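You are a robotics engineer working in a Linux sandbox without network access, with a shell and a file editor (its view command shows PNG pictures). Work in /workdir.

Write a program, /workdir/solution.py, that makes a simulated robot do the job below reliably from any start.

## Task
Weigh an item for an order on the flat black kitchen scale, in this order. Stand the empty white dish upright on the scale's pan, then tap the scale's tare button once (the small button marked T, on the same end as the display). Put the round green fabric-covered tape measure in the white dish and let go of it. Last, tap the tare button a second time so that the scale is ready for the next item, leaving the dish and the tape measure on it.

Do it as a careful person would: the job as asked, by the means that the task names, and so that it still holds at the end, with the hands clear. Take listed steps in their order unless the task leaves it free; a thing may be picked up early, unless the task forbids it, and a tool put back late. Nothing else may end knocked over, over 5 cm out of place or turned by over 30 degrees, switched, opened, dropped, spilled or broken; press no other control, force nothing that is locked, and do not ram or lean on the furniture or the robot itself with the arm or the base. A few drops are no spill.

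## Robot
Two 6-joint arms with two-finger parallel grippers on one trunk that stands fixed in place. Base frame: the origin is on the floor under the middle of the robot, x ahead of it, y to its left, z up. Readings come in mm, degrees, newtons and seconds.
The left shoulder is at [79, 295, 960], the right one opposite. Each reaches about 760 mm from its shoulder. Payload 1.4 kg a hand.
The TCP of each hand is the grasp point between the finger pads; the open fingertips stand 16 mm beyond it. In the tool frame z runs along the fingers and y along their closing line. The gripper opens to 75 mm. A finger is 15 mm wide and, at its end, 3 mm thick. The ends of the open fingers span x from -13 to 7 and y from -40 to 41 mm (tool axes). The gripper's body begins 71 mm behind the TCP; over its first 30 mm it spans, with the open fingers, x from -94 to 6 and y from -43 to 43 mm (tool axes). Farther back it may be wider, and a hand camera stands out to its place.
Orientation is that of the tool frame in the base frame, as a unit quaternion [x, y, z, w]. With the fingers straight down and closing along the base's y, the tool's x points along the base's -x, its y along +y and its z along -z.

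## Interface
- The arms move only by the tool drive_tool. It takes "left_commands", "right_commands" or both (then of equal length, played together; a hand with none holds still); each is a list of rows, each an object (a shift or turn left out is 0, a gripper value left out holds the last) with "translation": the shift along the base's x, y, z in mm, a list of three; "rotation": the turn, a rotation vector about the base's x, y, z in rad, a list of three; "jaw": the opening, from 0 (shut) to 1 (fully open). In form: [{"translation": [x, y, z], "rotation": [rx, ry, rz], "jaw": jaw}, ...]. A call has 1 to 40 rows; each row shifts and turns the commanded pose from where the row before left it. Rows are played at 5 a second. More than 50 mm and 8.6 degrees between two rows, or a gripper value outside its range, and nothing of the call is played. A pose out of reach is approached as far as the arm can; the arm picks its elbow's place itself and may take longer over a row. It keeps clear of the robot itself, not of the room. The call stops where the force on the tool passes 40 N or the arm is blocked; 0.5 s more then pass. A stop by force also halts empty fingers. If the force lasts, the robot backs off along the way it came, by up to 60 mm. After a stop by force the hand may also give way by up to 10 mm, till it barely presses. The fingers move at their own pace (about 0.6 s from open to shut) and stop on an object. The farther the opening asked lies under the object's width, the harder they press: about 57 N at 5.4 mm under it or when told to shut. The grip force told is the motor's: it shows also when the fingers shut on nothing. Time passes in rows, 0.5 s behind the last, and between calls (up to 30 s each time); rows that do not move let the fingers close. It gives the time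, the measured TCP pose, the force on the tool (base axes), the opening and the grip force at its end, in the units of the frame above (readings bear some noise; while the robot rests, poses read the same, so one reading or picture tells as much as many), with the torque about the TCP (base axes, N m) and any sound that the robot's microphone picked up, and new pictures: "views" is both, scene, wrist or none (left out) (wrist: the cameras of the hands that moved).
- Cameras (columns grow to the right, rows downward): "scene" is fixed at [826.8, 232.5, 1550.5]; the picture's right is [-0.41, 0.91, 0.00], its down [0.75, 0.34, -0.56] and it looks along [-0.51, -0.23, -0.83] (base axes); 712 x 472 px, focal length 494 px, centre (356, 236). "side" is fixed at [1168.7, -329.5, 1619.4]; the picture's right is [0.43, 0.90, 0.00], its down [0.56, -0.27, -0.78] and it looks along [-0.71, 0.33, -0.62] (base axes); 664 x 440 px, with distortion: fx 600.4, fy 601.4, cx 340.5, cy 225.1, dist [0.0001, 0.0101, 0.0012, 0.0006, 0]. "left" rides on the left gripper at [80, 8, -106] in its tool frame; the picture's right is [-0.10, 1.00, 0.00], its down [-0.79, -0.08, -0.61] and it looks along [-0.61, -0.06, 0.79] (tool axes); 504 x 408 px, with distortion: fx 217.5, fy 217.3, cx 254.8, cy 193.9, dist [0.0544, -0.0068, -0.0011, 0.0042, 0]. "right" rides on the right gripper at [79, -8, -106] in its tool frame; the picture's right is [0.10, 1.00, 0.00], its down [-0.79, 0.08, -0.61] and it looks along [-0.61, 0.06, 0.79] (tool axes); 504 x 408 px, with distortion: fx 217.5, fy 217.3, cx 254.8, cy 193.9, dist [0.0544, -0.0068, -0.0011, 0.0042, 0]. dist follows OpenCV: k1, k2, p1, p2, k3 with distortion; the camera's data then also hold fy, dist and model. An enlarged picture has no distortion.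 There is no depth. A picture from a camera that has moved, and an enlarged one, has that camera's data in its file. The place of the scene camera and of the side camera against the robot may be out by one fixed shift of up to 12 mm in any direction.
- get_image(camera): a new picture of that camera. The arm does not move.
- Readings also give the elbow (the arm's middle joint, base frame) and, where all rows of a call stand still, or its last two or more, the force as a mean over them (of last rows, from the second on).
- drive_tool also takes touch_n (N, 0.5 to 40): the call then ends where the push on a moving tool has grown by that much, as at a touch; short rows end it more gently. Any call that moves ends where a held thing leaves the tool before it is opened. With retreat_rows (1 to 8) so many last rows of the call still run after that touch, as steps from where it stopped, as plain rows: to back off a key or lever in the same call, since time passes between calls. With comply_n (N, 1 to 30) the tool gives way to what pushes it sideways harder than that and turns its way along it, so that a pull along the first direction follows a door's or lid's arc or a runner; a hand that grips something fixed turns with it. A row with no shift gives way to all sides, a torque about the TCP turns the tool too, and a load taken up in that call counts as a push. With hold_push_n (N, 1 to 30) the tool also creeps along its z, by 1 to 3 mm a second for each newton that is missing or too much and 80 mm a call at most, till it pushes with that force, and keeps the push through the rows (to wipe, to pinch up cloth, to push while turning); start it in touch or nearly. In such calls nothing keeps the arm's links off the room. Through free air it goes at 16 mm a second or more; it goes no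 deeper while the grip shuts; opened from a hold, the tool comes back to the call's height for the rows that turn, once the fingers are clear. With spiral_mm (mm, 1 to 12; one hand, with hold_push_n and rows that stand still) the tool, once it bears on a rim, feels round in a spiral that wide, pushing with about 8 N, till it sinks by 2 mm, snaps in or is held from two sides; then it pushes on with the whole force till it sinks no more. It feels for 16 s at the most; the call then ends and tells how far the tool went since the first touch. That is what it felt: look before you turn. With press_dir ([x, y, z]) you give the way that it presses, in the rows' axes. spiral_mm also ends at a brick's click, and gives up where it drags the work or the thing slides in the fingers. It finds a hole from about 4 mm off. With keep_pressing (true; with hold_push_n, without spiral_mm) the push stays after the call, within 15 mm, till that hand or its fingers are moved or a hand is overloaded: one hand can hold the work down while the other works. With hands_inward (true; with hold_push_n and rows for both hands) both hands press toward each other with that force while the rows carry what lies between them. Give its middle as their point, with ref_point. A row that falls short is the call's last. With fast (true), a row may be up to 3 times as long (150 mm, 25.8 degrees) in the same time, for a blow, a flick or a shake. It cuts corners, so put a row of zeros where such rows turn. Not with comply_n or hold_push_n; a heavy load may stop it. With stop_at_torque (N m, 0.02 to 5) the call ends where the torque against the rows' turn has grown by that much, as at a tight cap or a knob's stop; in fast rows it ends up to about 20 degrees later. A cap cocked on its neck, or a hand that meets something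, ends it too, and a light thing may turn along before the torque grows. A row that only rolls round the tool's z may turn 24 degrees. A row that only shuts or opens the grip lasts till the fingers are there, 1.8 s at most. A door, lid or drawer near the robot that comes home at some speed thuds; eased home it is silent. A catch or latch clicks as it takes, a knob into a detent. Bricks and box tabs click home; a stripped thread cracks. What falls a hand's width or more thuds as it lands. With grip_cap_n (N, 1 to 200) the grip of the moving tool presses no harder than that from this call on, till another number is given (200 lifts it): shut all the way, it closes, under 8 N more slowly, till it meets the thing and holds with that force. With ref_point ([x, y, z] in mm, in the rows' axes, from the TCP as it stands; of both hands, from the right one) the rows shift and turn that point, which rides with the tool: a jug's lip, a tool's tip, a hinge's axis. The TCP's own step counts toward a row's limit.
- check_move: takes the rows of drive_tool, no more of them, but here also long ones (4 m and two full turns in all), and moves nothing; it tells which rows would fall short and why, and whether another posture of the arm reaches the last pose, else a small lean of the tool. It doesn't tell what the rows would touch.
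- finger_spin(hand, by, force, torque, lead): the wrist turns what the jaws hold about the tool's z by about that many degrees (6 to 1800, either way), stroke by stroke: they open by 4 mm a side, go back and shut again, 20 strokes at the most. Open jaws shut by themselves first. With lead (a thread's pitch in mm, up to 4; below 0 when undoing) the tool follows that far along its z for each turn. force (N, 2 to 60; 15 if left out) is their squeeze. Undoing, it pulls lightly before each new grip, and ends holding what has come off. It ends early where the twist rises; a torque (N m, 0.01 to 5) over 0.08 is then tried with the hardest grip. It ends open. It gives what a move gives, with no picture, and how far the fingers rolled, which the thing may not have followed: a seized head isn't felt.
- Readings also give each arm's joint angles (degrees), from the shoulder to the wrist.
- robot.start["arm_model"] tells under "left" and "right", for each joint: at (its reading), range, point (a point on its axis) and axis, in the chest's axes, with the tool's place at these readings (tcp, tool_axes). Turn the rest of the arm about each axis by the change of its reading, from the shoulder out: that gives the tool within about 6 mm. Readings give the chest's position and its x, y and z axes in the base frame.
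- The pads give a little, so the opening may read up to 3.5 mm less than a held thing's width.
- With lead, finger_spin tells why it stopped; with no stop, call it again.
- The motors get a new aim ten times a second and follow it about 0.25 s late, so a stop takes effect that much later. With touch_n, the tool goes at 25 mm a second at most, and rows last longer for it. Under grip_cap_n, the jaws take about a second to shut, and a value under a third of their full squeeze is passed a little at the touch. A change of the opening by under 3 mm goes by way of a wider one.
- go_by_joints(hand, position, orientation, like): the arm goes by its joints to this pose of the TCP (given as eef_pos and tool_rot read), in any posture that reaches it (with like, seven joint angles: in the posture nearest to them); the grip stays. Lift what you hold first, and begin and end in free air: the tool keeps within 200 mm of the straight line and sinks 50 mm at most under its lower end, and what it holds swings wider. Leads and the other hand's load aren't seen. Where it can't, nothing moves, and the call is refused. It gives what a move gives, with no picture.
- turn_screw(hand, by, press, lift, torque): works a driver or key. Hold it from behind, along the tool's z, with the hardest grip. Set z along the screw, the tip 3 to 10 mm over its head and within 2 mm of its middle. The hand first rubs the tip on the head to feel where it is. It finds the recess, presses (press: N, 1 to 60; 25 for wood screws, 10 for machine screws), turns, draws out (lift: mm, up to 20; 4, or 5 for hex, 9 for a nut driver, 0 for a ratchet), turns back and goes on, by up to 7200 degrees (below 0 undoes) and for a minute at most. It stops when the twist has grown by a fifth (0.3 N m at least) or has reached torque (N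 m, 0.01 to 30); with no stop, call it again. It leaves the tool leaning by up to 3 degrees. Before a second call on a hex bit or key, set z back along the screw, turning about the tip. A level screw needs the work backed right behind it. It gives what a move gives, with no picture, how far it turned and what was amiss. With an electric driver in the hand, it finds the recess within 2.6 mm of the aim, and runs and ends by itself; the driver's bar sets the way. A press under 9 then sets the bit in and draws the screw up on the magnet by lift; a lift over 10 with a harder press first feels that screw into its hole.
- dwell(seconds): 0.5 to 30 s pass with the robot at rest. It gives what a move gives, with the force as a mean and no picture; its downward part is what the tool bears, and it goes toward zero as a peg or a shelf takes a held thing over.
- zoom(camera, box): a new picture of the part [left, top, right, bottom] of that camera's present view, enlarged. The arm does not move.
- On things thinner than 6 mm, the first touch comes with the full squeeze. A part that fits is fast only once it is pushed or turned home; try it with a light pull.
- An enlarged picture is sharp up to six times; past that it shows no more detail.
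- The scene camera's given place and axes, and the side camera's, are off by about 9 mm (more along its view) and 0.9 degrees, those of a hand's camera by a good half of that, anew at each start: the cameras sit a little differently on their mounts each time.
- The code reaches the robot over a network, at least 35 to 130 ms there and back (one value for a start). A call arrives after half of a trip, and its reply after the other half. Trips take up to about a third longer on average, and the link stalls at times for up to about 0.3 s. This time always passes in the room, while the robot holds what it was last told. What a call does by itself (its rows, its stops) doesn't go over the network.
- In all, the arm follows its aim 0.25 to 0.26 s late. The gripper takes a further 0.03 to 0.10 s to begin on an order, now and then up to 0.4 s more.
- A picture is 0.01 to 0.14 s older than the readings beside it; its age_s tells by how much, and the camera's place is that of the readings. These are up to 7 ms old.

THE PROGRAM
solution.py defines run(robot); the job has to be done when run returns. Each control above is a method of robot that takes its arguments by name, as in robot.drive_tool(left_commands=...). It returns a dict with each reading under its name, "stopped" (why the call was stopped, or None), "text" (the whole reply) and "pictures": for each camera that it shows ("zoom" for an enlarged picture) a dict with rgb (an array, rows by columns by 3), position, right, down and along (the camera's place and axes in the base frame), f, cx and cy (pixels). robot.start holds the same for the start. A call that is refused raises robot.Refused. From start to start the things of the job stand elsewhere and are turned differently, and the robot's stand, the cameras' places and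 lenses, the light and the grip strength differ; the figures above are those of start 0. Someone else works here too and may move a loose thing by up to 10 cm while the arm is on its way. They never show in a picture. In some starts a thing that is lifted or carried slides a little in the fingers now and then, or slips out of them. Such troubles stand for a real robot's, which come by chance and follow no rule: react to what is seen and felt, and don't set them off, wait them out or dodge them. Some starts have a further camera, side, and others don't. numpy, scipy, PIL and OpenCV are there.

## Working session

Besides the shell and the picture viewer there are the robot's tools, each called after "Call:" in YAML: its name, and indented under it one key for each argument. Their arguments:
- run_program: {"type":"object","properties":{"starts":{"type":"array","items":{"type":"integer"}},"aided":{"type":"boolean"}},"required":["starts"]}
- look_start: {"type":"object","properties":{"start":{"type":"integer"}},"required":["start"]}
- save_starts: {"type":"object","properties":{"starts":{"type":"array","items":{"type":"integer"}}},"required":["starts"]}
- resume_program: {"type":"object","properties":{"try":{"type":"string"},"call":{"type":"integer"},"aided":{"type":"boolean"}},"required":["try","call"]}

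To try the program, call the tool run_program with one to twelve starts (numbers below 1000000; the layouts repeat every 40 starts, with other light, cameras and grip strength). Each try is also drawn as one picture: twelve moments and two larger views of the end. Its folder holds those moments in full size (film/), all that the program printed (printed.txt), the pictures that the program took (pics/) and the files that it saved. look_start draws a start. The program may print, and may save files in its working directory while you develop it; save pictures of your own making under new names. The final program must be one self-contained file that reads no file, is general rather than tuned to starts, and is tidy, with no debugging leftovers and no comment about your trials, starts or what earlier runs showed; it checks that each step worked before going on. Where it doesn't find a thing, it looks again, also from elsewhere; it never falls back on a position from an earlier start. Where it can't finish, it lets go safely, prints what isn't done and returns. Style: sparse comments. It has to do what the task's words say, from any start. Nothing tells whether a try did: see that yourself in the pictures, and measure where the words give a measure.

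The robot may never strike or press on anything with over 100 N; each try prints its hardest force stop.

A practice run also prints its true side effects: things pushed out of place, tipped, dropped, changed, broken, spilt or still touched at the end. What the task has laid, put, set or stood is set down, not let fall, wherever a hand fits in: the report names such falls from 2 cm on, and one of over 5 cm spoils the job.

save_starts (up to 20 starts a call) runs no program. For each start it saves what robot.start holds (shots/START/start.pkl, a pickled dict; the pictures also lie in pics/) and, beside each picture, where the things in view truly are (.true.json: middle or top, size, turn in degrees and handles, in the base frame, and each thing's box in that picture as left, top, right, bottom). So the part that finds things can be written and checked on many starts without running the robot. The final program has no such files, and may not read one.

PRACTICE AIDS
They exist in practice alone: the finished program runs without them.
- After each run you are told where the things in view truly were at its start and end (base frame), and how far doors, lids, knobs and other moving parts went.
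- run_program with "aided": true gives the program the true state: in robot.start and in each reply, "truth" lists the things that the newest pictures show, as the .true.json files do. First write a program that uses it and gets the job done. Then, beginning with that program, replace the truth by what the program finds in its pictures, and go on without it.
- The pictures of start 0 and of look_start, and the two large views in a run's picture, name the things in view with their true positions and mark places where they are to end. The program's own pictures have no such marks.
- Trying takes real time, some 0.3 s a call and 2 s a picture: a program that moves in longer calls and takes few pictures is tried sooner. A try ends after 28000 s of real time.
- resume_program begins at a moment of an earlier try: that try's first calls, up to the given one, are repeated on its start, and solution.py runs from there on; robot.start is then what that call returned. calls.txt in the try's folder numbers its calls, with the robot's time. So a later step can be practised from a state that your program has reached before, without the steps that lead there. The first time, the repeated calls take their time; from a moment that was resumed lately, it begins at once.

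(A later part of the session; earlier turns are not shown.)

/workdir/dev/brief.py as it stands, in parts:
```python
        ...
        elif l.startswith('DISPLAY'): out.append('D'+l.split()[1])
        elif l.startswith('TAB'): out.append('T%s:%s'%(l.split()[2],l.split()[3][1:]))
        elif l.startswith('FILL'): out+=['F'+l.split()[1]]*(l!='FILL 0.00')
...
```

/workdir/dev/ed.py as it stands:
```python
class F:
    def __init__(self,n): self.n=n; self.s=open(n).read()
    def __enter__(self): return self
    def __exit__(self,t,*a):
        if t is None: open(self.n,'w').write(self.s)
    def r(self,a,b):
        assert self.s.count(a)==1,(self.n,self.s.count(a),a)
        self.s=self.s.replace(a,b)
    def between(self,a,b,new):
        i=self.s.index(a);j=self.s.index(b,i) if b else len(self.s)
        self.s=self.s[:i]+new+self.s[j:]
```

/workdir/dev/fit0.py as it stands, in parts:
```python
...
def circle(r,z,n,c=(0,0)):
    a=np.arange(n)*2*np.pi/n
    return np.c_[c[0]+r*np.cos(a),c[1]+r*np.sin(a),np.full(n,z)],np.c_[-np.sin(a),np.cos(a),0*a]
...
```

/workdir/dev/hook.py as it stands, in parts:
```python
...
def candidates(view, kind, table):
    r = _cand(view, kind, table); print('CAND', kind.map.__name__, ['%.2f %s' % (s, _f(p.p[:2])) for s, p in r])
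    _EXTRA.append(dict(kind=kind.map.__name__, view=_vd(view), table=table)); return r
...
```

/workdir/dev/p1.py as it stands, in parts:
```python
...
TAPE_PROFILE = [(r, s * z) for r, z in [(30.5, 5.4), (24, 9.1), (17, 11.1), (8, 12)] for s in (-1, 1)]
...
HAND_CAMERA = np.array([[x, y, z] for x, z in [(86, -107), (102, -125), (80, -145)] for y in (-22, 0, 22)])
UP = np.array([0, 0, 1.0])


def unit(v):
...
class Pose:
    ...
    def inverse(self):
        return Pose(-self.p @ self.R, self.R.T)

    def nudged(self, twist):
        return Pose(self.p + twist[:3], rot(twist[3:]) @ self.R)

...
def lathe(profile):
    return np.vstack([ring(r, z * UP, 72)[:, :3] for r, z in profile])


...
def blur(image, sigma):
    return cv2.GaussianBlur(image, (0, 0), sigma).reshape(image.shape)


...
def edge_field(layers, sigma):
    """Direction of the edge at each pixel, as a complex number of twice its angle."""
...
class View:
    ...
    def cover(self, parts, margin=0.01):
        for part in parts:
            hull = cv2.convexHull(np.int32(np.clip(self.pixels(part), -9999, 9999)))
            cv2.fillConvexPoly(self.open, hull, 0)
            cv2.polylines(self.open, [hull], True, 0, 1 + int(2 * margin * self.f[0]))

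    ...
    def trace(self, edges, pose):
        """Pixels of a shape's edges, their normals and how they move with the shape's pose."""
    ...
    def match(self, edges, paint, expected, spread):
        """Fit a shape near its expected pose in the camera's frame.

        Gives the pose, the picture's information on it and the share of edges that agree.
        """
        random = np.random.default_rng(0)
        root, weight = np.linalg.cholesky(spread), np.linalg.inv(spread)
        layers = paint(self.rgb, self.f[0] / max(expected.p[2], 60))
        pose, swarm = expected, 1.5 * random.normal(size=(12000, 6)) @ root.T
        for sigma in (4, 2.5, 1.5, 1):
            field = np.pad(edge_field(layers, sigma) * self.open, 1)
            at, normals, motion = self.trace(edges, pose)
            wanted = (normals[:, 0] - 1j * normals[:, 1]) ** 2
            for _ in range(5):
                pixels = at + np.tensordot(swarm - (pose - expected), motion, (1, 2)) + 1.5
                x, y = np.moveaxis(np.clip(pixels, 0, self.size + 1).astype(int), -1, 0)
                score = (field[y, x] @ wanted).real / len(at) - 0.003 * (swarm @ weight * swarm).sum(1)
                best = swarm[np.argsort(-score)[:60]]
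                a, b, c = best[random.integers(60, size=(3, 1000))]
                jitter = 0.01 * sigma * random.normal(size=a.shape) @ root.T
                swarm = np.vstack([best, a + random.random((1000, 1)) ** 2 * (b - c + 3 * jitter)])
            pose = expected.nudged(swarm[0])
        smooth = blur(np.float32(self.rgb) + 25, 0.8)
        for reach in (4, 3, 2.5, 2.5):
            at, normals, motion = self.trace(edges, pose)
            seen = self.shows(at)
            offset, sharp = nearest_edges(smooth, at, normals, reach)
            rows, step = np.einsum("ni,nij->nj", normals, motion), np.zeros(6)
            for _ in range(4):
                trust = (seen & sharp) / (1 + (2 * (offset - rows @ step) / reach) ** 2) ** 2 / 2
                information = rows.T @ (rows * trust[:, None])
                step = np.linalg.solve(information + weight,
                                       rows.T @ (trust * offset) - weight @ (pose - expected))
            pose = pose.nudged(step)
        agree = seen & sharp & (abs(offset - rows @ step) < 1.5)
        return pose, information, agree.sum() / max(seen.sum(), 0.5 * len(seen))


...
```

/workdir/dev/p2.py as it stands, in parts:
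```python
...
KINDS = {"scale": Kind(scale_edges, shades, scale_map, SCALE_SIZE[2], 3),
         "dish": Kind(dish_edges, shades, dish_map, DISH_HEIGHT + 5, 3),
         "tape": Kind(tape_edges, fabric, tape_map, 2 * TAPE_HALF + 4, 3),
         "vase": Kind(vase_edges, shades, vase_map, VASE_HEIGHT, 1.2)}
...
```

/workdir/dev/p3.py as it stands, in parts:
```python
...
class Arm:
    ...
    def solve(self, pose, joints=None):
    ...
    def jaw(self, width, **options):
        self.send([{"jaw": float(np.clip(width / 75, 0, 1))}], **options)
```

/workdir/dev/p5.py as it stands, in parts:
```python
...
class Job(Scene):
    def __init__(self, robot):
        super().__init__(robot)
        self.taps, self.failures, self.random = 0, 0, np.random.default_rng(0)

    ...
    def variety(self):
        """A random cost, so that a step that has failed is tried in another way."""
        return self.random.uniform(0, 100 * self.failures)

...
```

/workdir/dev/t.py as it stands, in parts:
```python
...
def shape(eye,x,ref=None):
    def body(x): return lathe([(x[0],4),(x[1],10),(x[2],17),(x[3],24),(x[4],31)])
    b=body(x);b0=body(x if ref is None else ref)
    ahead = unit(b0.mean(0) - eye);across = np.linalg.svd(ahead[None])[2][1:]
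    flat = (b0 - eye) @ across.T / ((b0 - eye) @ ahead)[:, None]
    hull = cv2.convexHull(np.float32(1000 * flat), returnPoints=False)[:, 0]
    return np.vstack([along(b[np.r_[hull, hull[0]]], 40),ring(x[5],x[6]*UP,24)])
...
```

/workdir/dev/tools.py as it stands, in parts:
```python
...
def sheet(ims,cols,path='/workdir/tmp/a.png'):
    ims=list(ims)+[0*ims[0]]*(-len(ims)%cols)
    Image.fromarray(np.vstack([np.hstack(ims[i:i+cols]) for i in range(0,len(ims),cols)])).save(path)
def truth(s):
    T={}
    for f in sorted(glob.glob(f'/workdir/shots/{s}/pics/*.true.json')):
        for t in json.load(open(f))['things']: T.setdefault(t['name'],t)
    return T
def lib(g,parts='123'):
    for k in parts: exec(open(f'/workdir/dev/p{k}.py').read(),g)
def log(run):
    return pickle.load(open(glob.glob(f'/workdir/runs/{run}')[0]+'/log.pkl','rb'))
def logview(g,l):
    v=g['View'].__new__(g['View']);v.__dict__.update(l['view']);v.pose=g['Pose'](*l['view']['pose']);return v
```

```bash
cd /workdir/dev; sed -i "s/elif l.startswith('TAB'): out.append/elif l.startswith('TAB') and not 45<int(l.split()[2])<60: out.append/" brief.py; python3 brief.py '011*'
```

```text
011_start10 #3 scene scale .53 x3; #7 scene dish .24 x3; #8 scene dish .40 x31; #9 scene dish .13 x9; #11 side dish .28 x1; |take_dish (right c487.4 r6 126/15) #12 right scale .55 x4; |put_dish (right c15.0 r1 111/18) |tare (right c412.6 r0 22/10) D33.5 click D28.5 |take_tape (left c4.2 r0 -55/54) (left c4.3 r0 -55/54) |put_tape (left c682.3 r0 -55/53) #46 left dish .52 x1; F0.99 |tare F0.99 (right c414.2 r0 21/10) D33.5 click D29.0 F0.99 **Done.
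011_start12 |take_dish (left c553.2 r8 -101/15) |put_dish (left c0.0 r0 -99/22) |tare (right c464.8 r0 25/10) D41.0 #23 right dish .13 x6; #24 right dish .20 x14; #25 scene dish .10 x5; #26 scene dish .67 x30; #27 side dish .11 x32; #28 side dish .10 x24; **Trouble: the dish has left the pan |recover |tare |take_dish (right c521.3 r0 -9/15) |put_dish (right c0.0 r0 -14/17) (right c502.5 r0 25/10) D40.5 click D28.5 |take_tape (left c5.3 r0 -52/54) (left c5.3 r0 -52/54) |put_tape (left c635.0 r0 -52/53) F0.99 |tare F0.98 (right c467.0 r0 25/10) D40.5 click D28.5 F0.99 **Done.
011_start13 #0 fingers .39 x7; #3 scene scale .23 x3; #4 scene scale .23 x7; #5 scene scale .33 x2; #7 scene scale .13 x3; #9 scene scale .17 x3; #10 scene scale .31 x10; |take_dish (right c538.8 r1 79/15) |put_dish (right c30.0 r3 43/17) |tare #23 scene scale .16 x1; #24 scene scale .16 x6; #26 scene dish .00 x0; #27 scene dish .00 x0; (right c497.0 r0 17/10) D40.5 click D28.5 #34 scene scale .17 x1; #35 scene scale .17 x8; #37 scene dish .00 x0; #38 scene dish .00 x0; |take_tape (left c7.2 r7 -55/54) (left c7.2 r8 -55/54) |put_tape (left c686.5 r0 -55/53) #57 scene scale .24 x1; #58 scene scale .21 x8; #60 scene dish .00 x0; #61 scene dish .00 x0; F0.97 |tare #63 scene scale .27 x1; #64 scene scale .27 x10; #66 scene dish .00 x0; #67 scene dish .00 x0; F0.97 (right c496.9 r0 17/10) D40.5 click D28.5 #74 scene scale .25 x1; #75 scene scale .23 x9; #77 scene dish .00 x0; #78 scene dish .00 x0; F0.97 **Done.
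011_start14 #8 scene dish .14 x0; |take_dish (right c474.4 r0 53/15) #9 right scale .16 x4; |put_dish (right c0.0 r0 52/17) |tare (right c444.7 r0 14/10) D40.5 click D28.5 |take_tape (left c5.0 r0 -53/54) (left c4.1 r0 -53/54) |put_tape (left c690.9 r0 -54/53) #44 left dish .39 x5; #45 left dish .26 x34; **Trouble: the dish is not where it was |recover |put_tape (left c765.1 r0 -54/53) #54 scene dish .03 x0; #55 scene dish .13 x22; #56 side dish .10 x15; #57 side dish .05 x7; #58 scene dish .18 x0; #59 scene dish .14 x7; #60 side dish .46 x1; #61 side dish .49 x2; #62 left dish .29 x18; #63 left dish .14 x1; #64 left dish .17 x0; #65 left dish .13 x9; #66 left dish .18 x20; #67 right dish .31 x6; #68 right dish .09 x1; #69 right dish .35 x23; #70 left dish .58 x3; #71 left dish .15 x1; #72 left dish .13 x1; #73 left dish .10 x1; #74 left dish .28 x2; #75 scene dish .19 x0; #76 scene dish ... ble: the hand does not get to the dish |recover **Not done: put the tape measure in the dish; tare a second time; check that dish and tape measure are
011_start16 |take_dish (left c520.4 r0 -20/15) #8 left dish .05 x11; #9 left dish .07 x4; **Trouble: the dish is not where it was |recover #11 scene dish .17 x1; #12 scene dish .10 x2; #13 side dish .85 x68; #14 side dish .87 x47; #16 scene dish .22 x4; |take_dish (left c551.0 r0 -11/15) |put_dish (left c15.0 r1 -31/16) #21 left dish .43 x1; #22 left dish .55 x0; **Trouble: the dish is not where it was |recover |put_dish (left c0.0 r0 -26/16) #26 left dish .57 x0; |tare (right c471.8 r0 24/10) D36.0 click D28.5 |take_tape (left c5.5 r0 -53/54) (left c5.8 r0 -56/54) |put_tape (left c612.5 r0 -56/53) #56 left dish .56 x0; F0.99 |tare F0.99 (right c470.3 r0 24/10) D35.0 click D28.5 F0.99 **Done.
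011_start18 |take_dish (left c581.1 r0 -13/15) |put_dish (left c0.0 r0 -14/18) |tare (right c540.8 r0 20/10) #21 right scale .95 x30; D40.5 click D28.5 |take_tape #31 side tape .56 x6; (left c6.9 r0 -55/54) (left c6.8 r0 -55/54) #41 left tape .38 x5; |put_tape (left c711.6 r0 -56/53) F0.98 |tare F0.97 (right c529.6 r0 19/10) D40.5 click D28.5 F0.98 **Done.
011_start2 #4 side scale .33 x3; #7 scene dish .31 x3; |take_dish (right c515.3 r1 72/15) #8 right scale .36 x1; |put_dish (right c0.0 r0 75/18) |tare (right c483.9 r0 18/10) D40.0 click D28.5 |take_tape (left c7.2 r31 -52/54) (left c7.3 r35 -55/54) |put_tape (left c670.7 r0 -56/53) #47 scene dish .02 x0; #48 scene dish .11 x17; #49 side dish .10 x8; #50 side dish .05 x5; #51 scene dish .40 x1; #52 scene dish .30 x3; #53 scene dish .32 x0; #54 side dish .49 x5; #55 side dish .26 x6; #56 side dish .50 x5; #57 left dish .26 x1; #58 left dish .13 x2; #59 left dish .44 x25; #60 left dish .14 x8; #61 left dish .13 x14; #62 right dish .36 x18; #63 right dish .30 x15; #64 right dish .11 x2; #65 right dish .40 x18; #66 left dish .48 x15; #67 left dish .16 x3; #68 left dish .29 x23; #69 left dish .15 x4; #70 left dish .34 x12; #71 scene dish .40 x1; #72 scene dish .24 x1; #73 scene dish .43 x3; # ... ish (left c602.2 r1 -22/16) #111 left dish .56 x1; |put_dish (left c0.0 r0 -22/15) |tare F0.99 (right c486.0 r0 18/10) D38.0 click D28.5 F0.99 **Done.
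011_start3 #4 side scale .37 x2; #7 scene dish .29 x3; #8 scene dish .10 x1; |take_dish (right c549.4 r5 121/15) #9 right scale .24 x8; |put_dish (right c45.0 r5 78/17) |tare (right c490.7 r0 18/10) D40.5 click D28.5 |take_tape (left c6.4 r10 -55/54) (left c6.3 r7 -55/54) |put_tape (left c672.4 r0 -55/53) F0.95 |tare F0.95 (right c491.8 r0 17/10) D40.5 click D29.0 F0.95 **Done.
011_start5 #7 scene dish .36 x5; |take_dish (right c492.6 r0 49/15) |put_dish (right c0.0 r0 44/17) |tare (right c447.9 r0 14/10) D38.0 click D28.5 |take_tape (left c6.2 r2 -53/54) (left c6.2 r2 -53/54) |put_tape (left c636.8 r0 -54/53) F0.96 |tare F0.97 (right c449.7 r0 14/10) D40.5 click D28.5 F0.96 **Done.
011_start6 #7 scene dish .22 x1; |take_dish (right c567.6 r9 84/15) |put_dish (right c30.0 r3 54/17) |tare (right c514.5 r0 26/10) D38.5 click D28.5 |take_tape (left c6.0 r0 -55/54) (left c5.8 r0 -52/54) |put_tape (left c642.1 r0 -52/53) F0.98 |tare F0.98 (right c513.6 r0 26/10) D40.5 click D28.5 F0.98 **Done.
011_start8 |take_dish (right c553.7 r5 119/15) #7 right scale .53 x3; |put_dish (right c45.0 r5 77/17) |tare (right c500.9 r0 18/10) D40.5 click D28.5 |take_tape (left c5.8 r0 -55/54) (left c5.5 r0 -51/54) #38 left tape .29 x1; #39 left tape .36 x2; **Trouble: the tape is not where it was |recover |take_tape T19:.58 T19:.58 T21:.07 (left c3.6 r0 -60/52) T22:.48 (left c3.6 r0 -60/52) |put_tape (left c679.3 r0 -76/51) #60 scene dish .09 x21; #61 scene dish .08 x4; #62 side dish .09 x9; #63 side dish .08 x11; #64 scene dish .30 x4; #65 scene dish .44 x8; #66 side dish .50 x1; #67 side dish .26 x2; #68 side dish .13 x2; #69 left dish .33 x6; #70 left dish .17 x5; #71 left dish .15 x7; #72 left dish .14 x0; #73 left dish .19 x4; #74 right dish .52 x25; #75 right dish .38 x1; #76 right dish .36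 x19; #77 left dish .35 x4; #78 left dish .41 x1; #79 left dish .54 x3; #80 left dish .20 x0; #81 lef ...  |put_dish #195 right dish .34 x1; (right c90.0 r11 85/20) #197 right dish .55 x8; |tare F0.99 (right c498.4 r0 18/10) D40.5 click D28.5 F0.99 **Done.
011_start9 |take_dish (left c544.1 r0 -23/15) |put_dish (left c0.0 r0 -25/16) |tare (right c527.2 r0 26/10) D40.5 click D29.0 |take_tape (left c5.9 r0 -55/54) (left c5.8 r0 -55/54) |put_tape (left c691.0 r0 -56/53) #44 scene dish .02 x1; #45 scene dish .07 x5; #46 side dish .07 x10; #47 side dish .06 x6; #48 scene dish .41 x1; #49 scene dish .29 x5; #50 scene dish .41 x0; #51 side dish .52 x2; #52 side dish .40 x2; #53 left dish .74 x69; #54 left dish .10 x0; #55 left dish .32 x5; #56 left dish .26 x2; #57 left dish .42 x28; #58 right dish .36 x2; #59 right dish .17 x1; #60 right dish .34 x19; #61 left dish .35 x5; #62 left dish .45 x10; #63 left dish .18 x2; #64 scene dish .40 x2; #65 scene dish .23 x6; #66 side dish .53 x2; F0.05 |take_dish **Trouble: the dish is out of reach |recover #69 side dish .26 x24; #70 side dish .26 x18; #71 scene dish .37 x2; #72 scene dish .14 x6; #73 side d ... rouble: the dish is nowhere to be seen |recover **Not done: put the tape measure in the dish; tare a second time; check that dish and tape measure are
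```

```bash
cd /workdir/dev; for s in 2 8 9 14; do echo "--- $s"; awk '/== put_tape/{f=1} f' ../runs/011_start$s/printed.txt | grep -v 'check' | cut -c1-90 | grep -m1 -B10 -A9 '== let_go' | sed 's/ q \[.*//' | tr -s ' ' | tr '\n' ';'; echo; done; echo; for s in 3 5 6 10 12 13 16 18; do awk '/== put_tape/{f=1} f' ../runs/011_start$s/printed.txt | grep -m1 -B3 -A5 '== let_go' | grep -v move | cut -c1-60| tr -s ' ' | tr '\n' ';'; echo; done
```

```text
--- 2
 move left [505 -47 823] err [0.4 0.6 -0.5];#45 left dish q=0.76 d=[0 0 -0 -0 0 0] chi=0; -> dish [510.1 -54.5 775.7] tilt 0 table 757.5; c117 t=97 left rows=2 w=59.0 g=57 F=[-2 1 3]; TRUE dish [515 -51 790] 0 161.0; TRUE measure [513 -50 806] 2 -139.0; move left [505 -47 807] err [-1.6 -0.6 0.3]; c118 t=98 left rows=1 w=59.0 g=57 F=[-3 1 2]; TRUE measure [514 -51 806] 2 -139.0; move left [505 -47 807] err [0.9 0.4 0.1];== let_go call 118; c119 t=99 left rows=1 w=64.9 g=0 F=[-3 1 2]; TRUE dish [514 -51 791] 0 161.0; TRUE measure [513 -51 796] 15 -138.0; c120 t=101 left rows=6 w=65.1 g=0 F=[3 -3 -4]; TRUE dish [508 -47 823] 2 161.0; TRUE measure [507 -47 829] 14 -139.0; move left [506 -46 852] err [-4.0 4.0 -11.2]; c121 t=103 left rows=8 w=65.1 g=0 F=[4 -2 -2]; TRUE dish [483 -11 878] 3 161.0;
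--- 8
 TRUE measure [510 -52 817] 2 -166.0; move left [516 -44 831] err [-2.2 0.9 -3.8]; c152 t=124 left rows=1 w=59.0 g=59 F=[-6 3 -1]; TRUE measure [513 -53 820] 1 -166.0; move left [516 -44 831] err [1.3 0.9 -0.2];#58 left dish q=0.75 d=[2 1 -1 -0 0 0] chi=2; -> dish [518.7 -51.8 784.3] tilt 0 table 766.1; c154 t=126 left rows=2 w=59.0 g=59 F=[-0 -0 0]; TRUE measure [514 -54 807] 1 -166.0; move left [517 -43 815] err [1.0 -0.9 0.4];== let_go call 154; c155 t=127 left rows=1 w=64.6 g=0 F=[1 -0 2]; TRUE dish [514 -54 791] 1 -75.0; TRUE measure [515 -54 797] 15 -165.0; c156 t=128 left rows=6 w=64.6 g=0 F=[2 -1 -4]; TRUE dish [509 -51 823] 2 -75.0; TRUE measure [509 -51 829] 14 -165.0; move left [518 -44 860] err [-4.6 3.2 -10.7]; c157 t=130 left rows=6 w=64.6 g=0 F=[-0 -0 -4]; TRUE dish [497 -11 878] 4 -75.0;
--- 9
 c111 t=102 left rows=1 w=58.7 g=58 F=[4 -2 -1]; TRUE measure [511 23 822] 2 -139.0; move left [511 24 825] err [0.2 0.9 -1.6]; c112 t=103 left rows=1 w=58.7 g=58 F=[2 0 -2]; move left [511 24 825] err [-0.0 0.6 -1.5];#42 left dish q=0.69 d=[1 -1 -1 0 -0 0] chi=1; -> dish [518.8 14.5 777.8] tilt 0 table 759.5; c114 t=104 left rows=2 w=58.7 g=58 F=[0 -0 2]; TRUE measure [511 22 807] 1 -140.0; move left [512 24 809] err [0.1 0.0 0.2];== let_go call 114; c115 t=105 left rows=1 w=63.4 g=0 F=[-0 -0 2]; TRUE measure [512 22 796] 15 -140.0; c116 t=107 left rows=6 w=63.4 g=0 F=[-1 1 -4]; TRUE dish [506 24 825] 2 11.0; TRUE measure [506 25 831] 14 -140.0; move left [512 24 854] err [-4.8 3.4 -9.6]; c117 t=109 left rows=6 w=63.4 g=0 F=[-0 0 -4]; TRUE dish [477 59 877] 4 11.0; TRUE measure [477 60 883] 14 -141.0;
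--- 14
 move left [465 -77 828] err [0.6 -0.4 -0.2];#52 left dish q=0.73 d=[2 0 -0 -0 -0 0] chi=2; -> dish [471.6 -84.5 780.3] tilt 0 table 762.2; c127 t=107 left rows=2 w=59.0 g=60 F=[-0 -1 2]; TRUE measure [476 -83 807] 2 -147.0; move left [466 -76 812] err [0.0 1.3 1.1]; c128 t=108 left rows=1 w=59.0 g=60 F=[-3 1 2]; TRUE dish [477 -87 790] 0 3.0; TRUE measure [477 -84 807] 2 -147.0; move left [466 -76 812] err [0.2 -0.3 0.9];== let_go call 128; c129 t=109 left rows=1 w=65.2 g=0 F=[-2 2 2]; TRUE dish [478 -86 791] 0 3.0; TRUE measure [478 -84 797] 15 -146.0; c130 t=110 left rows=6 w=65.2 g=0 F=[0 -0 -3]; TRUE dish [472 -82 823] 2 3.0; TRUE measure [472 -80 829] 14 -147.0; move left [466 -77 858] err [-4.5 3.6 -9.9]; c131 t=112 left rows=6 w=65.2 g=0 F=[2 -2 -3]; TRUE dish [445 -48 877] 4 4.0;

 TRUE dish [516 -51 790] 0 -140.0; TRUE measure [517 -51 806] 2 -141.0;== let_go call 119; c120 t=106 left rows=1 w=66.0 g=0 F=[0 1 2]; TRUE measure [517 -51 796] 15 -141.0; c121 t=108 left rows=6 w=66.0 g=0 F=[-1 1 -1]; TRUE dish [515 -51 790] 0 -141.0; TRUE measure [516 -52 796] 16 -142.0;
 c110 t=98 left rows=2 w=59.0 g=53 F=[-2 1 3]; TRUE measure [481 -86 807] 1 -140.0;== let_go call 110; c111 t=100 left rows=1 w=66.0 g=0 F=[-2 -0 1]; TRUE measure [481 -85 796] 15 -140.0; c112 t=101 left rows=6 w=66.0 g=0 F=[0 0 -3]; c113 t=104 left rows=11 w=66.0 g=0 F=[5 -1 2];
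 c118 t=104 left rows=1 w=59.0 g=53 F=[5 -3 -1];== let_go call 118; c119 t=106 left rows=1 w=66.0 g=0 F=[1 -1 0]; TRUE dish [519 22 790] 0 -142.0; TRUE measure [521 19 796] 16 -141.0; c120 t=107 left rows=6 w=66.0 g=0 F=[-1 -0 -3];
 TRUE dish [446 -49 791] 1 -138.0; TRUE measure [448 -51 807] 1 -143.0;== let_go call 116; c117 t=105 left rows=1 w=65.9 g=0 F=[2 0 2]; TRUE dish [446 -49 790] 0 -138.0; TRUE measure [447 -51 796] 16 -143.0; c118 t=107 left rows=6 w=65.9 g=0 F=[5 -3 -2]; TRUE dish [445 -49 790] 0 -138.0;
 TRUE dish [480 -14 790] 0 93.0; TRUE measure [478 -15 807] 1 -140.0;== let_go call 181; c182 t=148 left rows=1 w=66.0 g=0 F=[-2 1 1]; TRUE dish [478 -15 790] 0 93.0; TRUE measure [478 -16 796] 15 -140.0; c183 t=150 left rows=6 w=66.0 g=0 F=[0 -0 -3];
 c127 t=116 left rows=1 w=59.0 g=53 F=[0 0 2];== let_go call 127; c128 t=117 left rows=1 w=65.9 g=0 F=[0 -0 1]; TRUE measure [516 -49 796] 16 -146.0; c129 t=119 left rows=6 w=65.9 g=0 F=[0 1 -2]; TRUE dish [515 -50 790] 0 -165.0; TRUE measure [515 -49 796] 16 -146.0;
 TRUE dish [479 -16 792] 2 23.0; TRUE measure [477 -18 807] 2 -143.0;== let_go call 130; c131 t=115 left rows=1 w=66.1 g=0 F=[0 -0 1]; TRUE dish [477 -17 790] 0 23.0; TRUE measure [478 -18 796] 15 -142.0; c132 t=116 left rows=6 w=66.1 g=0 F=[-0 -0 -2]; TRUE dish [476 -17 790] 0 22.0;
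 TRUE dish [551 -17 791] 2 -45.0; TRUE measure [552 -18 806] 2 -144.0;== let_go call 121; c122 t=116 left rows=1 w=66.1 g=0 F=[-5 2 2]; TRUE dish [551 -17 790] 0 -45.0; TRUE measure [552 -17 796] 16 -143.0; c123 t=118 left rows=6 w=66.2 g=0 F=[-2 0 -3]; TRUE dish [550 -16 790] 0 -46.0;
```

```bash
cd /workdir/dev; python3 - <<'E'
from ed import F
with F('p1.py') as f:
    f.r("RELEASE_HEIGHT = 17","RELEASE_HEIGHT = 19.5")
with F('p5.py') as f:
    f.r("""        arm.jaw(arm.width + (14 if name == "dish" and not self.filled else 7))
""","""        opening = arm.width + (4.5 if name == "tape" else 7 if self.filled else 14)
        arm.jaw(opening)
        if arm.width < opening - 0.4:
            # Fingers that press on the dish from inside would lift it.
            arm.jaw(arm.width - 1.2)
""")
E
cat > show2.py <<'E'
# show2.py cols size run:idx,idx ...
from tools import *
cols,size=int(sys.argv[1]),int(sys.argv[2]);ims=[]
for a in sys.argv[3:]:
    r,ids=a.split(':');L=log(r.replace('_','_start'))
    for i in map(int,ids.split(',')):
        l=L[i];im=l['view']['rgb'].copy();m=l['view']['open']
        im[cv2.morphologyEx(m,cv2.MORPH_GRADIENT,np.ones((2,2)))>0]=(0,0,255)
        k=size/im.shape[1];im=cv2.resize(im,None,fx=k,fy=k,interpolation=cv2.INTER_AREA)
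        im=np.pad(im,((0,max(0,int(size*.82)-im.shape[0])),(0,0),(0,0)))[:int(size*.82)].copy()
        for p in np.clip((l['at']+.5)*k-.5,-999,9999): cv2.circle(im,(int(p[0]*16),int(p[1]*16)),14,(255,0,0),-1,cv2.LINE_AA,4)
        lab='%s #%d %s %.2f'%(r,i,l['tag'],l['q']);cv2.putText(im,lab,(3,14),0,.45,(0,0,0),3);cv2.putText(im,lab,(3,14),0,.45,(255,255,0),1);ims.append(im)
sheet(ims,cols)
E
python3 show2.py 4 380 011_13:0,23,26 011_16:21,22 011_14:44,45 011_18:41,21 011_10:3,7,46
```

```text
(no output)
```

View /workdir/tmp/a.png

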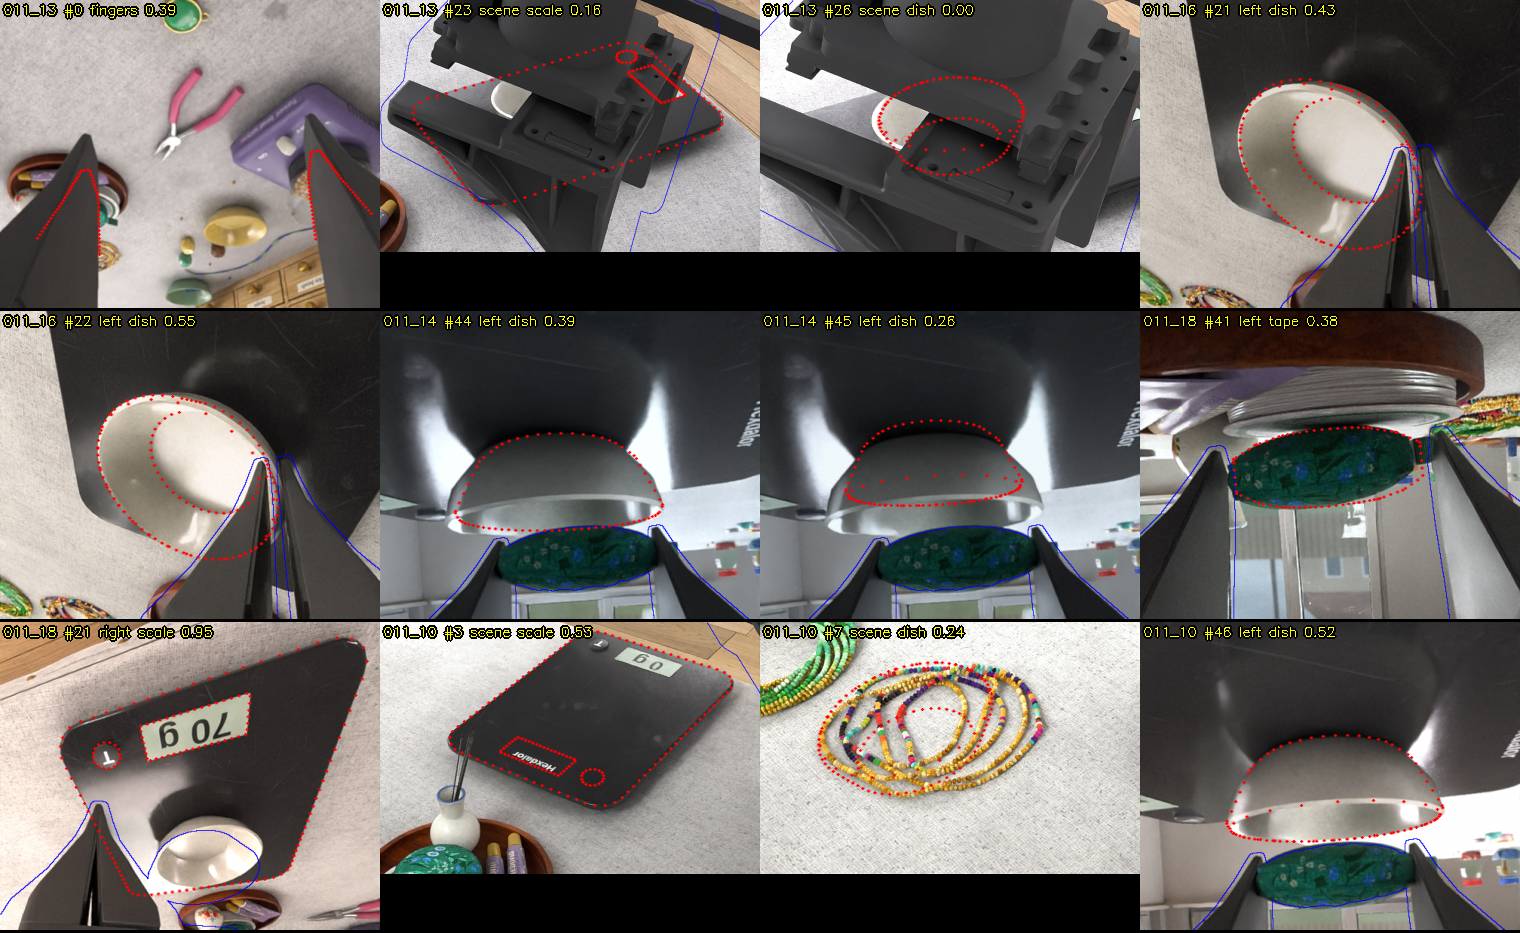

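```bash
cd /workdir/dev; cat > t1.py <<'E'
from tools import *
g={};lib(g,'12');globals().update({k:v for k,v in g.items() if k[0]!='_'})
import numpy.random as R
orig=R.default_rng
for run,i,name in (('011_start14',44,'dish'),('011_start14',45,'dish'),('011_start10',46,'dish'),('011_start18',41,'tape'),('011_start16',21,'dish')):
    l=log(run)[i];v=logview(g,l);e=Pose(*l['expected']);out=[]
    print(run,i,'sd',np.sqrt(np.diag(l['spread']))*[1,1,1,57,57,57])
    for seed in range(6):
        R.default_rng=lambda s,seed=seed:orig(seed)
        t=time.time();p,inf,q=v.match(KINDS[name].edges,KINDS[name].paint,e,l['spread']);d=p-e
        out.append('%.2f %s x%.0f'%(q,np.round(d*[1,1,1,57,57,57]).astype(int),d@np.linalg.solve(l['spread'],d)))
    print('  ',' | '.join(out),'%.2fs'%(time.time()-t))
E
python3 t1.py; awk '/== put_tape/{f=1} f' ../runs/011_start14/printed.txt | grep -v 'check' | cut -c1-70 | head -24
```

```text
011_start14 44 sd [5.9 5.1 5.4 1.2 1.4 1.2]
   0.39 [-5  1  5  0 -1  1] x5 | 0.65 [-6  4 -2  0 -1  0] x5 | 0.63 [-7  3 -1  0 -1 -1] x4 | 0.64 [-6  4 -3  0 -1  0] x5 | 0.34 [-6  2  3  0 -1  0] x3 | 0.66 [-6  4 -2  0 -1  0] x5 0.26s
011_start14 45 sd [9.9 5.1 9.7 1.2 1.4 1.2]
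   0.26 [ -9 -15  28   3  -1   0] x34 | 0.27 [ -9 -14  27   3  -1   0] x33 | 0.27 [ -9 -15  28   3  -1   0] x34 | 0.28 [-10 -15  28   3  -1   0] x34 | 0.27 [-10 -15  28   3  -1   0] x34 | 0.26 [ -9 -14  27   3  -1   0] x33 0.27s
011_start10 46 sd [5.9 4.9 5.6 1.2 1.4 1.2]
   0.52 [ 1  0 -1  0  1 -1] x1 | 0.47 [ 1  0 -1  0  1 -1] x1 | 0.64 [ 3 -1  5  0  1 -1] x3 | 0.65 [ 3 -1  4  0  1  0] x3 | 0.69 [ 1  0 -1  1  0  0] x1 | 0.60 [ 1  0 -1  0  0  0] x1 0.28s
011_start18 41 sd [3.2 2.9 2.8 0.6 0.9 0.8]
   0.38 [-1  0  0  0  0 -2] x5 | 0.42 [-1  0 -1  0  1 -2] x5 | 0.35 [-6  0  0  0  0 -2] x6 | 0.41 [-1  0 -1  0  1 -2] x5 | 0.42 [-1  0 -1  0  1 -2] x5 | 0.42 [-1  0 -1  0  1 -2] x5 0.27s
011_start16 21 sd [1.7 1.7 1.8 3.3 3.9 4.4]
   0.43 [ 1  0 -1 -1  0  0] x1 | 0.62 [ 0  0 -2  2 -1  2] x1 | 0.46 [ 0 -1 -1 -1 -1 -1] x1 | 0.48 [ 0 -1 -1  0 -1  0] x1 | 0.47 [ 0 -1 -1 -1 -1  0] x1 | 0.44 [ 0 -1  0 -1 -1  0] x1 0.32s
== put_tape call 104
#42 left tape q=0.93 d=[-2 1 2 -4 0 -0] chi=2
   -> tape [600.4 95.8 805.3] tilt 5 table 761.2
  TRUE measure [611 95 804] 1 -146.0
PLAN dish left cost 690.9 rank 0 az -54 lean 53 [0] t=0.0
 c108 t=91 left rows=21 w=59.0 g=60 F=[-4 4 1]
  TRUE measure [483 -84 817] 2 -147.0
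   move left [466 -81 830] err [0.5 1.2 -3.6] q [40 40 100 -16 77 -8]
#43 left tape q=0.91 d=[-0 0 0 -1 2 -0] chi=0
   -> tape [471.9 -87.3 823.8] tilt 5 table 761.2
#44 left dish q=0.39 d=[-5 1 5 -0 -1 1] chi=5
#45 left dish q=0.26 d=[-9 -15 28 3 -1 0] chi=34
Trouble: the dish is not where it was
== recover call 111
#46 left tape q=0.97 d=[0 0 1 -0 0 0] chi=0
   -> tape [472.2 -87.8 823.8] tilt 6 table 761.2
#47 scene dish q=0.81 d=[0 -0 0 0 0 -0] chi=0
   -> dish [471.3 -88.1 779.3] tilt 0 table 761.3
== put_tape call 113
#48 left tape q=0.91 d=[-0 -0 0 -0 -1 -0] chi=0
   -> tape [472.3 -87.9 823.8] tilt 6 table 761.3
PLAN dish left cost 765.1 rank 0 az -54 lean 53 [0] t=0.0
 c117 t=101 left rows=17 w=59.0 g=60 F=[-4 3 0]
  TRUE dish [477 -87 790] 0 4.0
```

```bash
cd /workdir/dev; python3 - <<'E'
from ed import F
with F('p1.py') as f:
    f.between("        random = np.random.default_rng(0)\n","        smooth = blur(np.float32(self.rgb) + 25, 0.8)",'''        layers = paint(self.rgb, self.f[0] / max(expected.p[2], 60))
        fields = [(sigma, np.pad(edge_field(layers, sigma) * self.open, 1)) for sigma in (4, 2.5, 1.5, 1)]
        weight, fits = np.linalg.inv(spread), []
        for scatter, first in ((1.5, 0), (1, 1), (0.6, 2), (0.6, 0), (1, 2), (0.4, 1)):
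            pose = self.hunt(edges, fields[first:], expected, spread, scatter)
            fits.append(self.refine(edges, pose, expected, weight))
            if fits[-1][2] > 0.8:
                break
        return max(fits, key=lambda fit: fit[2] - 0.004 * (fit[0] - expected) @ weight @ (fit[0] - expected))

    def hunt(self, edges, fields, expected, spread, scatter):
        """The best pose that a swarm of guesses finds, going from coarse edges to fine ones."""
        root, weight = np.linalg.cholesky(spread), np.linalg.inv(spread)
        pose, swarm = expected, scatter * RANDOM.normal(size=(12000, 6)) @ root.T
        for sigma, field in fields:
            at, normals, motion = self.trace(edges, pose)
            wanted = (normals[:, 0] - 1j * normals[:, 1]) ** 2
            for _ in range(5):
                pixels = at + np.tensordot(swarm - (pose - expected), motion, (1, 2)) + 1.5
                x, y = np.moveaxis(np.clip(pixels, 0, self.size + 1).astype(int), -1, 0)
                score = (field[y, x] @ wanted).real / len(at) - 0.003 * (swarm @ weight * swarm).sum(1)
                best = swarm[np.argsort(-score)[:60]]
                a, b, c = best[RANDOM.integers(60, size=(3, 1000))]
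                jitter = 0.01 * sigma * RANDOM.normal(size=a.shape) @ root.T
                swarm = np.vstack([best, a + RANDOM.random((1000, 1)) ** 2 * (b - c + 3 * jitter)])
            pose = expected.nudged(swarm[0])
        return pose

    def refine(self, edges, pose, expected, weight):
''')
    f.r("UP = np.array([0, 0, 1.0])\n","UP = np.array([0, 0, 1.0])\nRANDOM = np.random.default_rng(0)\n")
with F('p5.py') as f:
    f.r("self.taps, self.failures, self.random = 0, 0, np.random.default_rng(0)","self.taps = self.failures = 0")
    f.r("self.random.uniform","RANDOM.uniform")
E
cat > t2.py <<'E'
from tools import *
from multiprocessing import Pool
g={};lib(g,'12');globals().update({k:v for k,v in g.items() if k[0]!='_'})
def one(d):
    out=[]
    for i,l in enumerate(pickle.load(open(d+'/log.pkl','rb'))[:75]):
        if l['q']>=.7 or l['q']<.15 or l['tag']=='fingers': continue
        name=l['tag'].split()[1];v=logview(g,l);e=Pose(*l['expected'])
        p,inf,q=v.match(KINDS[name].edges,KINDS[name].paint,e,l['spread']);dd=p-e
        out.append((d.split('/')[-1].replace('start',''),i,l['tag'],l['q'],q,np.linalg.norm(p.p-l['pose'][0])))
    return out
R=sum(Pool(4).map(one,sorted(glob.glob('/workdir/runs/01[01]*'))),[])
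pickle.dump(R,open('/workdir/tmp/R.pkl','wb'))
print(len(R))
print('; '.join('%s#%d %s %.2f>%.2f m%.0f'%r for r in R if r[4]>.48 and r[3]<.6))
E
time OMP_NUM_THREADS=1 python3 t2.py
```

```text
192
010_0#9 left dish 0.31>0.86 m16; 010_0#17 right scale 0.48>0.53 m2; 010_0#22 right dish 0.59>0.65 m0; 011_10#3 scene scale 0.53>0.53 m0; 011_10#12 right scale 0.55>0.55 m0; 011_10#46 left dish 0.52>0.70 m0; 011_14#44 left dish 0.39>0.64 m9; 011_14#45 left dish 0.26>0.62 m36; 011_14#61 side dish 0.49>0.54 m0; 011_14#62 left dish 0.29>0.83 m66; 011_14#70 left dish 0.58>0.58 m0; 011_16#21 left dish 0.43>0.68 m2; 011_16#22 left dish 0.55>0.63 m1; 011_16#26 left dish 0.57>0.56 m0; 011_16#56 left dish 0.56>0.74 m1; 011_18#41 left tape 0.38>0.59 m4; 011_2#54 side dish 0.49>0.49 m0; 011_2#56 side dish 0.50>0.52 m0; 011_2#66 left dish 0.48>0.50 m4; 011_2#74 side dish 0.49>0.50 m0; 011_8#7 right scale 0.53>0.56 m0; 011_8#39 left tape 0.36>0.49 m4; 011_8#66 side dish 0.50>0.50 m0; 011_9#51 side dish 0.52>0.55 m0; 011_9#61 left dish 0.35>0.56 m73; 011_9#66 side dish 0.53>0.54 m0; 011_9#73 side dish 0.54>0.55 m0
real	1m49.945s
user	3m2.895s
sys	0m21.486s
```

```bash
cd /workdir/dev; python3 show2.py 4 300 011_14:61,70 011_9:51,61,53 011_2:66,56 011_8:39
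```

```text
(no output)
```

View /workdir/tmp/a.png

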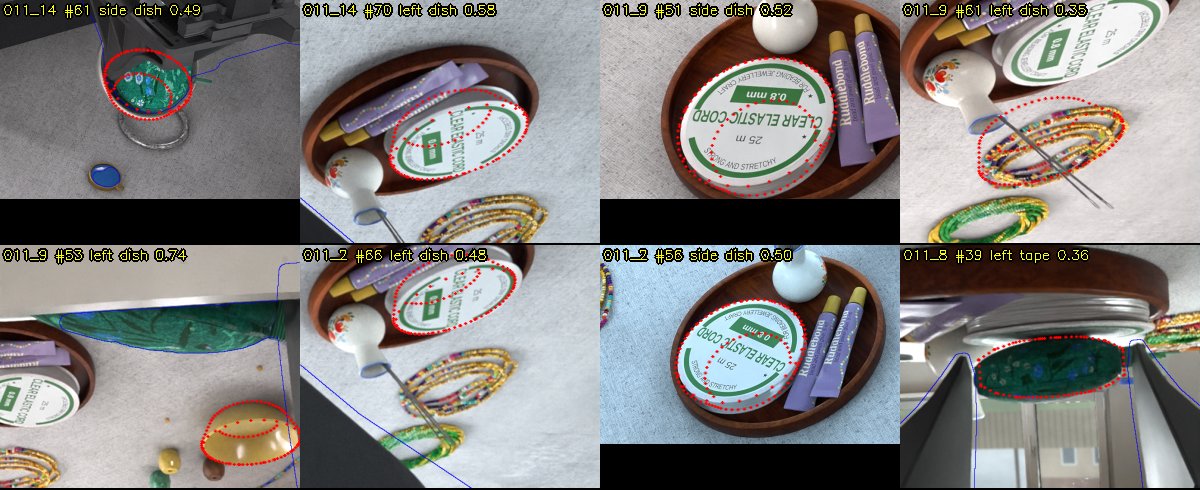

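```bash
cd /workdir/dev; cat > t3.py <<'E'
from tools import *
g={};lib(g,'12');globals().update({k:v for k,v in g.items() if k[0]!='_'})
for s in range(20):
    st=pickle.load(open(f'/workdir/shots/{s}/start.pkl','rb'));T=truth(s);d=np.array(T['glazed bead dish']['centre']);o=[]
    for cam,p in st['pictures'].items():
        c=candidates(View(p),KINDS['dish'],760)
        o.append(cam[:2]+':'+','.join(('%.2f'%sc)[1:]+('*' if np.linalg.norm((q.p-d)[:2])<45 else '') for sc,q in c))
    print(s,' '.join(o),end=' | ')
E
python3 t3.py; echo; grep -h CAND ../runs/011_start9/printed.txt | sed -n '5,22p' | cut -c1-90
```

```text
0 sc:.65*,.47 ri:.41* le:.64* si:.73* | 1 sc:.67* ri:.60* le:.64* si:.63*,.47 | 2 sc:.64*,.44 ri:.65* le:.54*,.47 si:.60* | 3 sc:.74*,.50,.48 ri:.37,.33,.32* le:.63*,.46,.44 si:.57*,.41,.38 | 4 sc:.74* ri:.33,.29,.27 le:.37,.35,.31 si:.66*,.42 | 5 sc:.70*,.51 ri:.64* le:.54*,.36 si:.67*,.49 | 6 sc:.75*,.47 ri:.62* le:.67* si:.65*,.47 | 7 sc:.62*,.41 ri:.61* le:.63*,.40 si:.58*,.41 | 8 sc:.62* ri:.58* le:.60*,.41 si:.53*,.39 | 9 sc:.73* ri:.50* le:.61*,.51,.43 si:.55*,.35 | 10 sc:.54*,.34 ri:.62* le:.36,.28*,.27 si:.59*,.42 | 11 sc:.34,.33,.29 ri:.30,.29,.26 le:.48* si:.55*,.44 | 12 sc:.75* ri:.59*,.39 le:.46*,.29,.29 si:.71*,.49 | 13 sc:.64* ri:.64*,.43 le:.59* si:.71*,.47 | 14 sc:.63*,.42 ri:.63*,.38 le:.65* si:.60* | 15 sc:.65*,.57 ri:.52* le:.51* si:.49*,.35 | 16 sc:.63*,.38 ri:.48*,.33 le:.62*,.39 si:.67*,.44 | 17 sc:.53*,.42 ri:.59*,.36 le:.47* si:.54*,.48,.48 | 18 sc:.70* ri:.40 le:.64*,.53 si:.59* | 19 sc:.61*,.50 ri:.55* le:.47*,.37,.36 si:.64*,.40 | 
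CAND dish_map ['0.53 [683 183]', '0.38 [356 477]']
CAND tape_map ['0.62 [110 468]']
CAND dish_map ['0.65 [671 204]']
CAND tape_map ['0.50 [254 174]']
CAND dish_map ['0.24 [632 294]', '0.21 [503 351]', '0.18 [644 210]']
CAND tape_map ['0.54 [569 339]', '0.33 [569 297]']
CAND dish_map ['0.37 [770 93]', '0.36 [578 -3]', '0.28 [743 177]']
CAND tape_map []
CAND dish_map ['0.39 [749 150]', '0.30 [644 186]', '0.26 [512 84]']
CAND tape_map []
CAND dish_map ['0.53 [683 183]', '0.39 [359 477]']
CAND tape_map []
CAND dish_map ['0.64 [671 204]']
CAND tape_map []
CAND dish_map ['0.27 [839 81]']
CAND dish_map ['0.54 [683 183]', '0.40 [359 477]']
CAND dish_map ['0.65 [671 204]']
CAND dish_map ['0.25 [578 336]', '0.23 [494 276]', '0.19 [620 219]']
```

```bash
cd /workdir/dev; cat > t3.py <<'E'
from tools import *
g={};lib(g,'12');globals().update({k:v for k,v in g.items() if k[0]!='_'})
from collections import defaultdict
res=defaultdict(list);allT={}
for s in range(20):
    st=pickle.load(open(f'/workdir/shots/{s}/start.pkl','rb'));T=truth(s);d=np.array(T['fabric covered tape measure']['centre'])
    for k,t in T.items(): allT.setdefault(k,(np.round(np.array(t.get('centre',[0,0,0]))-d).astype(int).tolist(),t.get('size'),t.get('colour')))
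    for cam,p in st['pictures'].items():
        v=View(p);v.cover([v.pose.inverse()(d+1.8*lathe(TAPE_PROFILE))])
        for sc,q in candidates(v,KINDS['tape'],760): res[tuple(np.round((q.p-d)[:2]/50).astype(int)*50)].append(round(float(sc),2))
for k,v in res.items(): print(np.array(k),len(v),max(v))
print([(k,v[0],v[1]) for k,v in allT.items() if any(w in k for w in ('bowl','dish','spool','cord','tray'))])
E
python3 t3.py
```

```text
[-300  200] 9 0.13
[-250  150] 1 0.13
[ 200 -100] 1 0.17
[-200 -250] 1 0.14
[200 100] 2 0.13
[ 300 -400] 1 0.15
[200  50] 1 0.12
[-300  150] 1 0.13
[-250  100] 1 0.12
[-300  250] 1 0.12
[('glazed bead dish', [-266, 9, -18], [84.0, 84.0, 25.0])]
```

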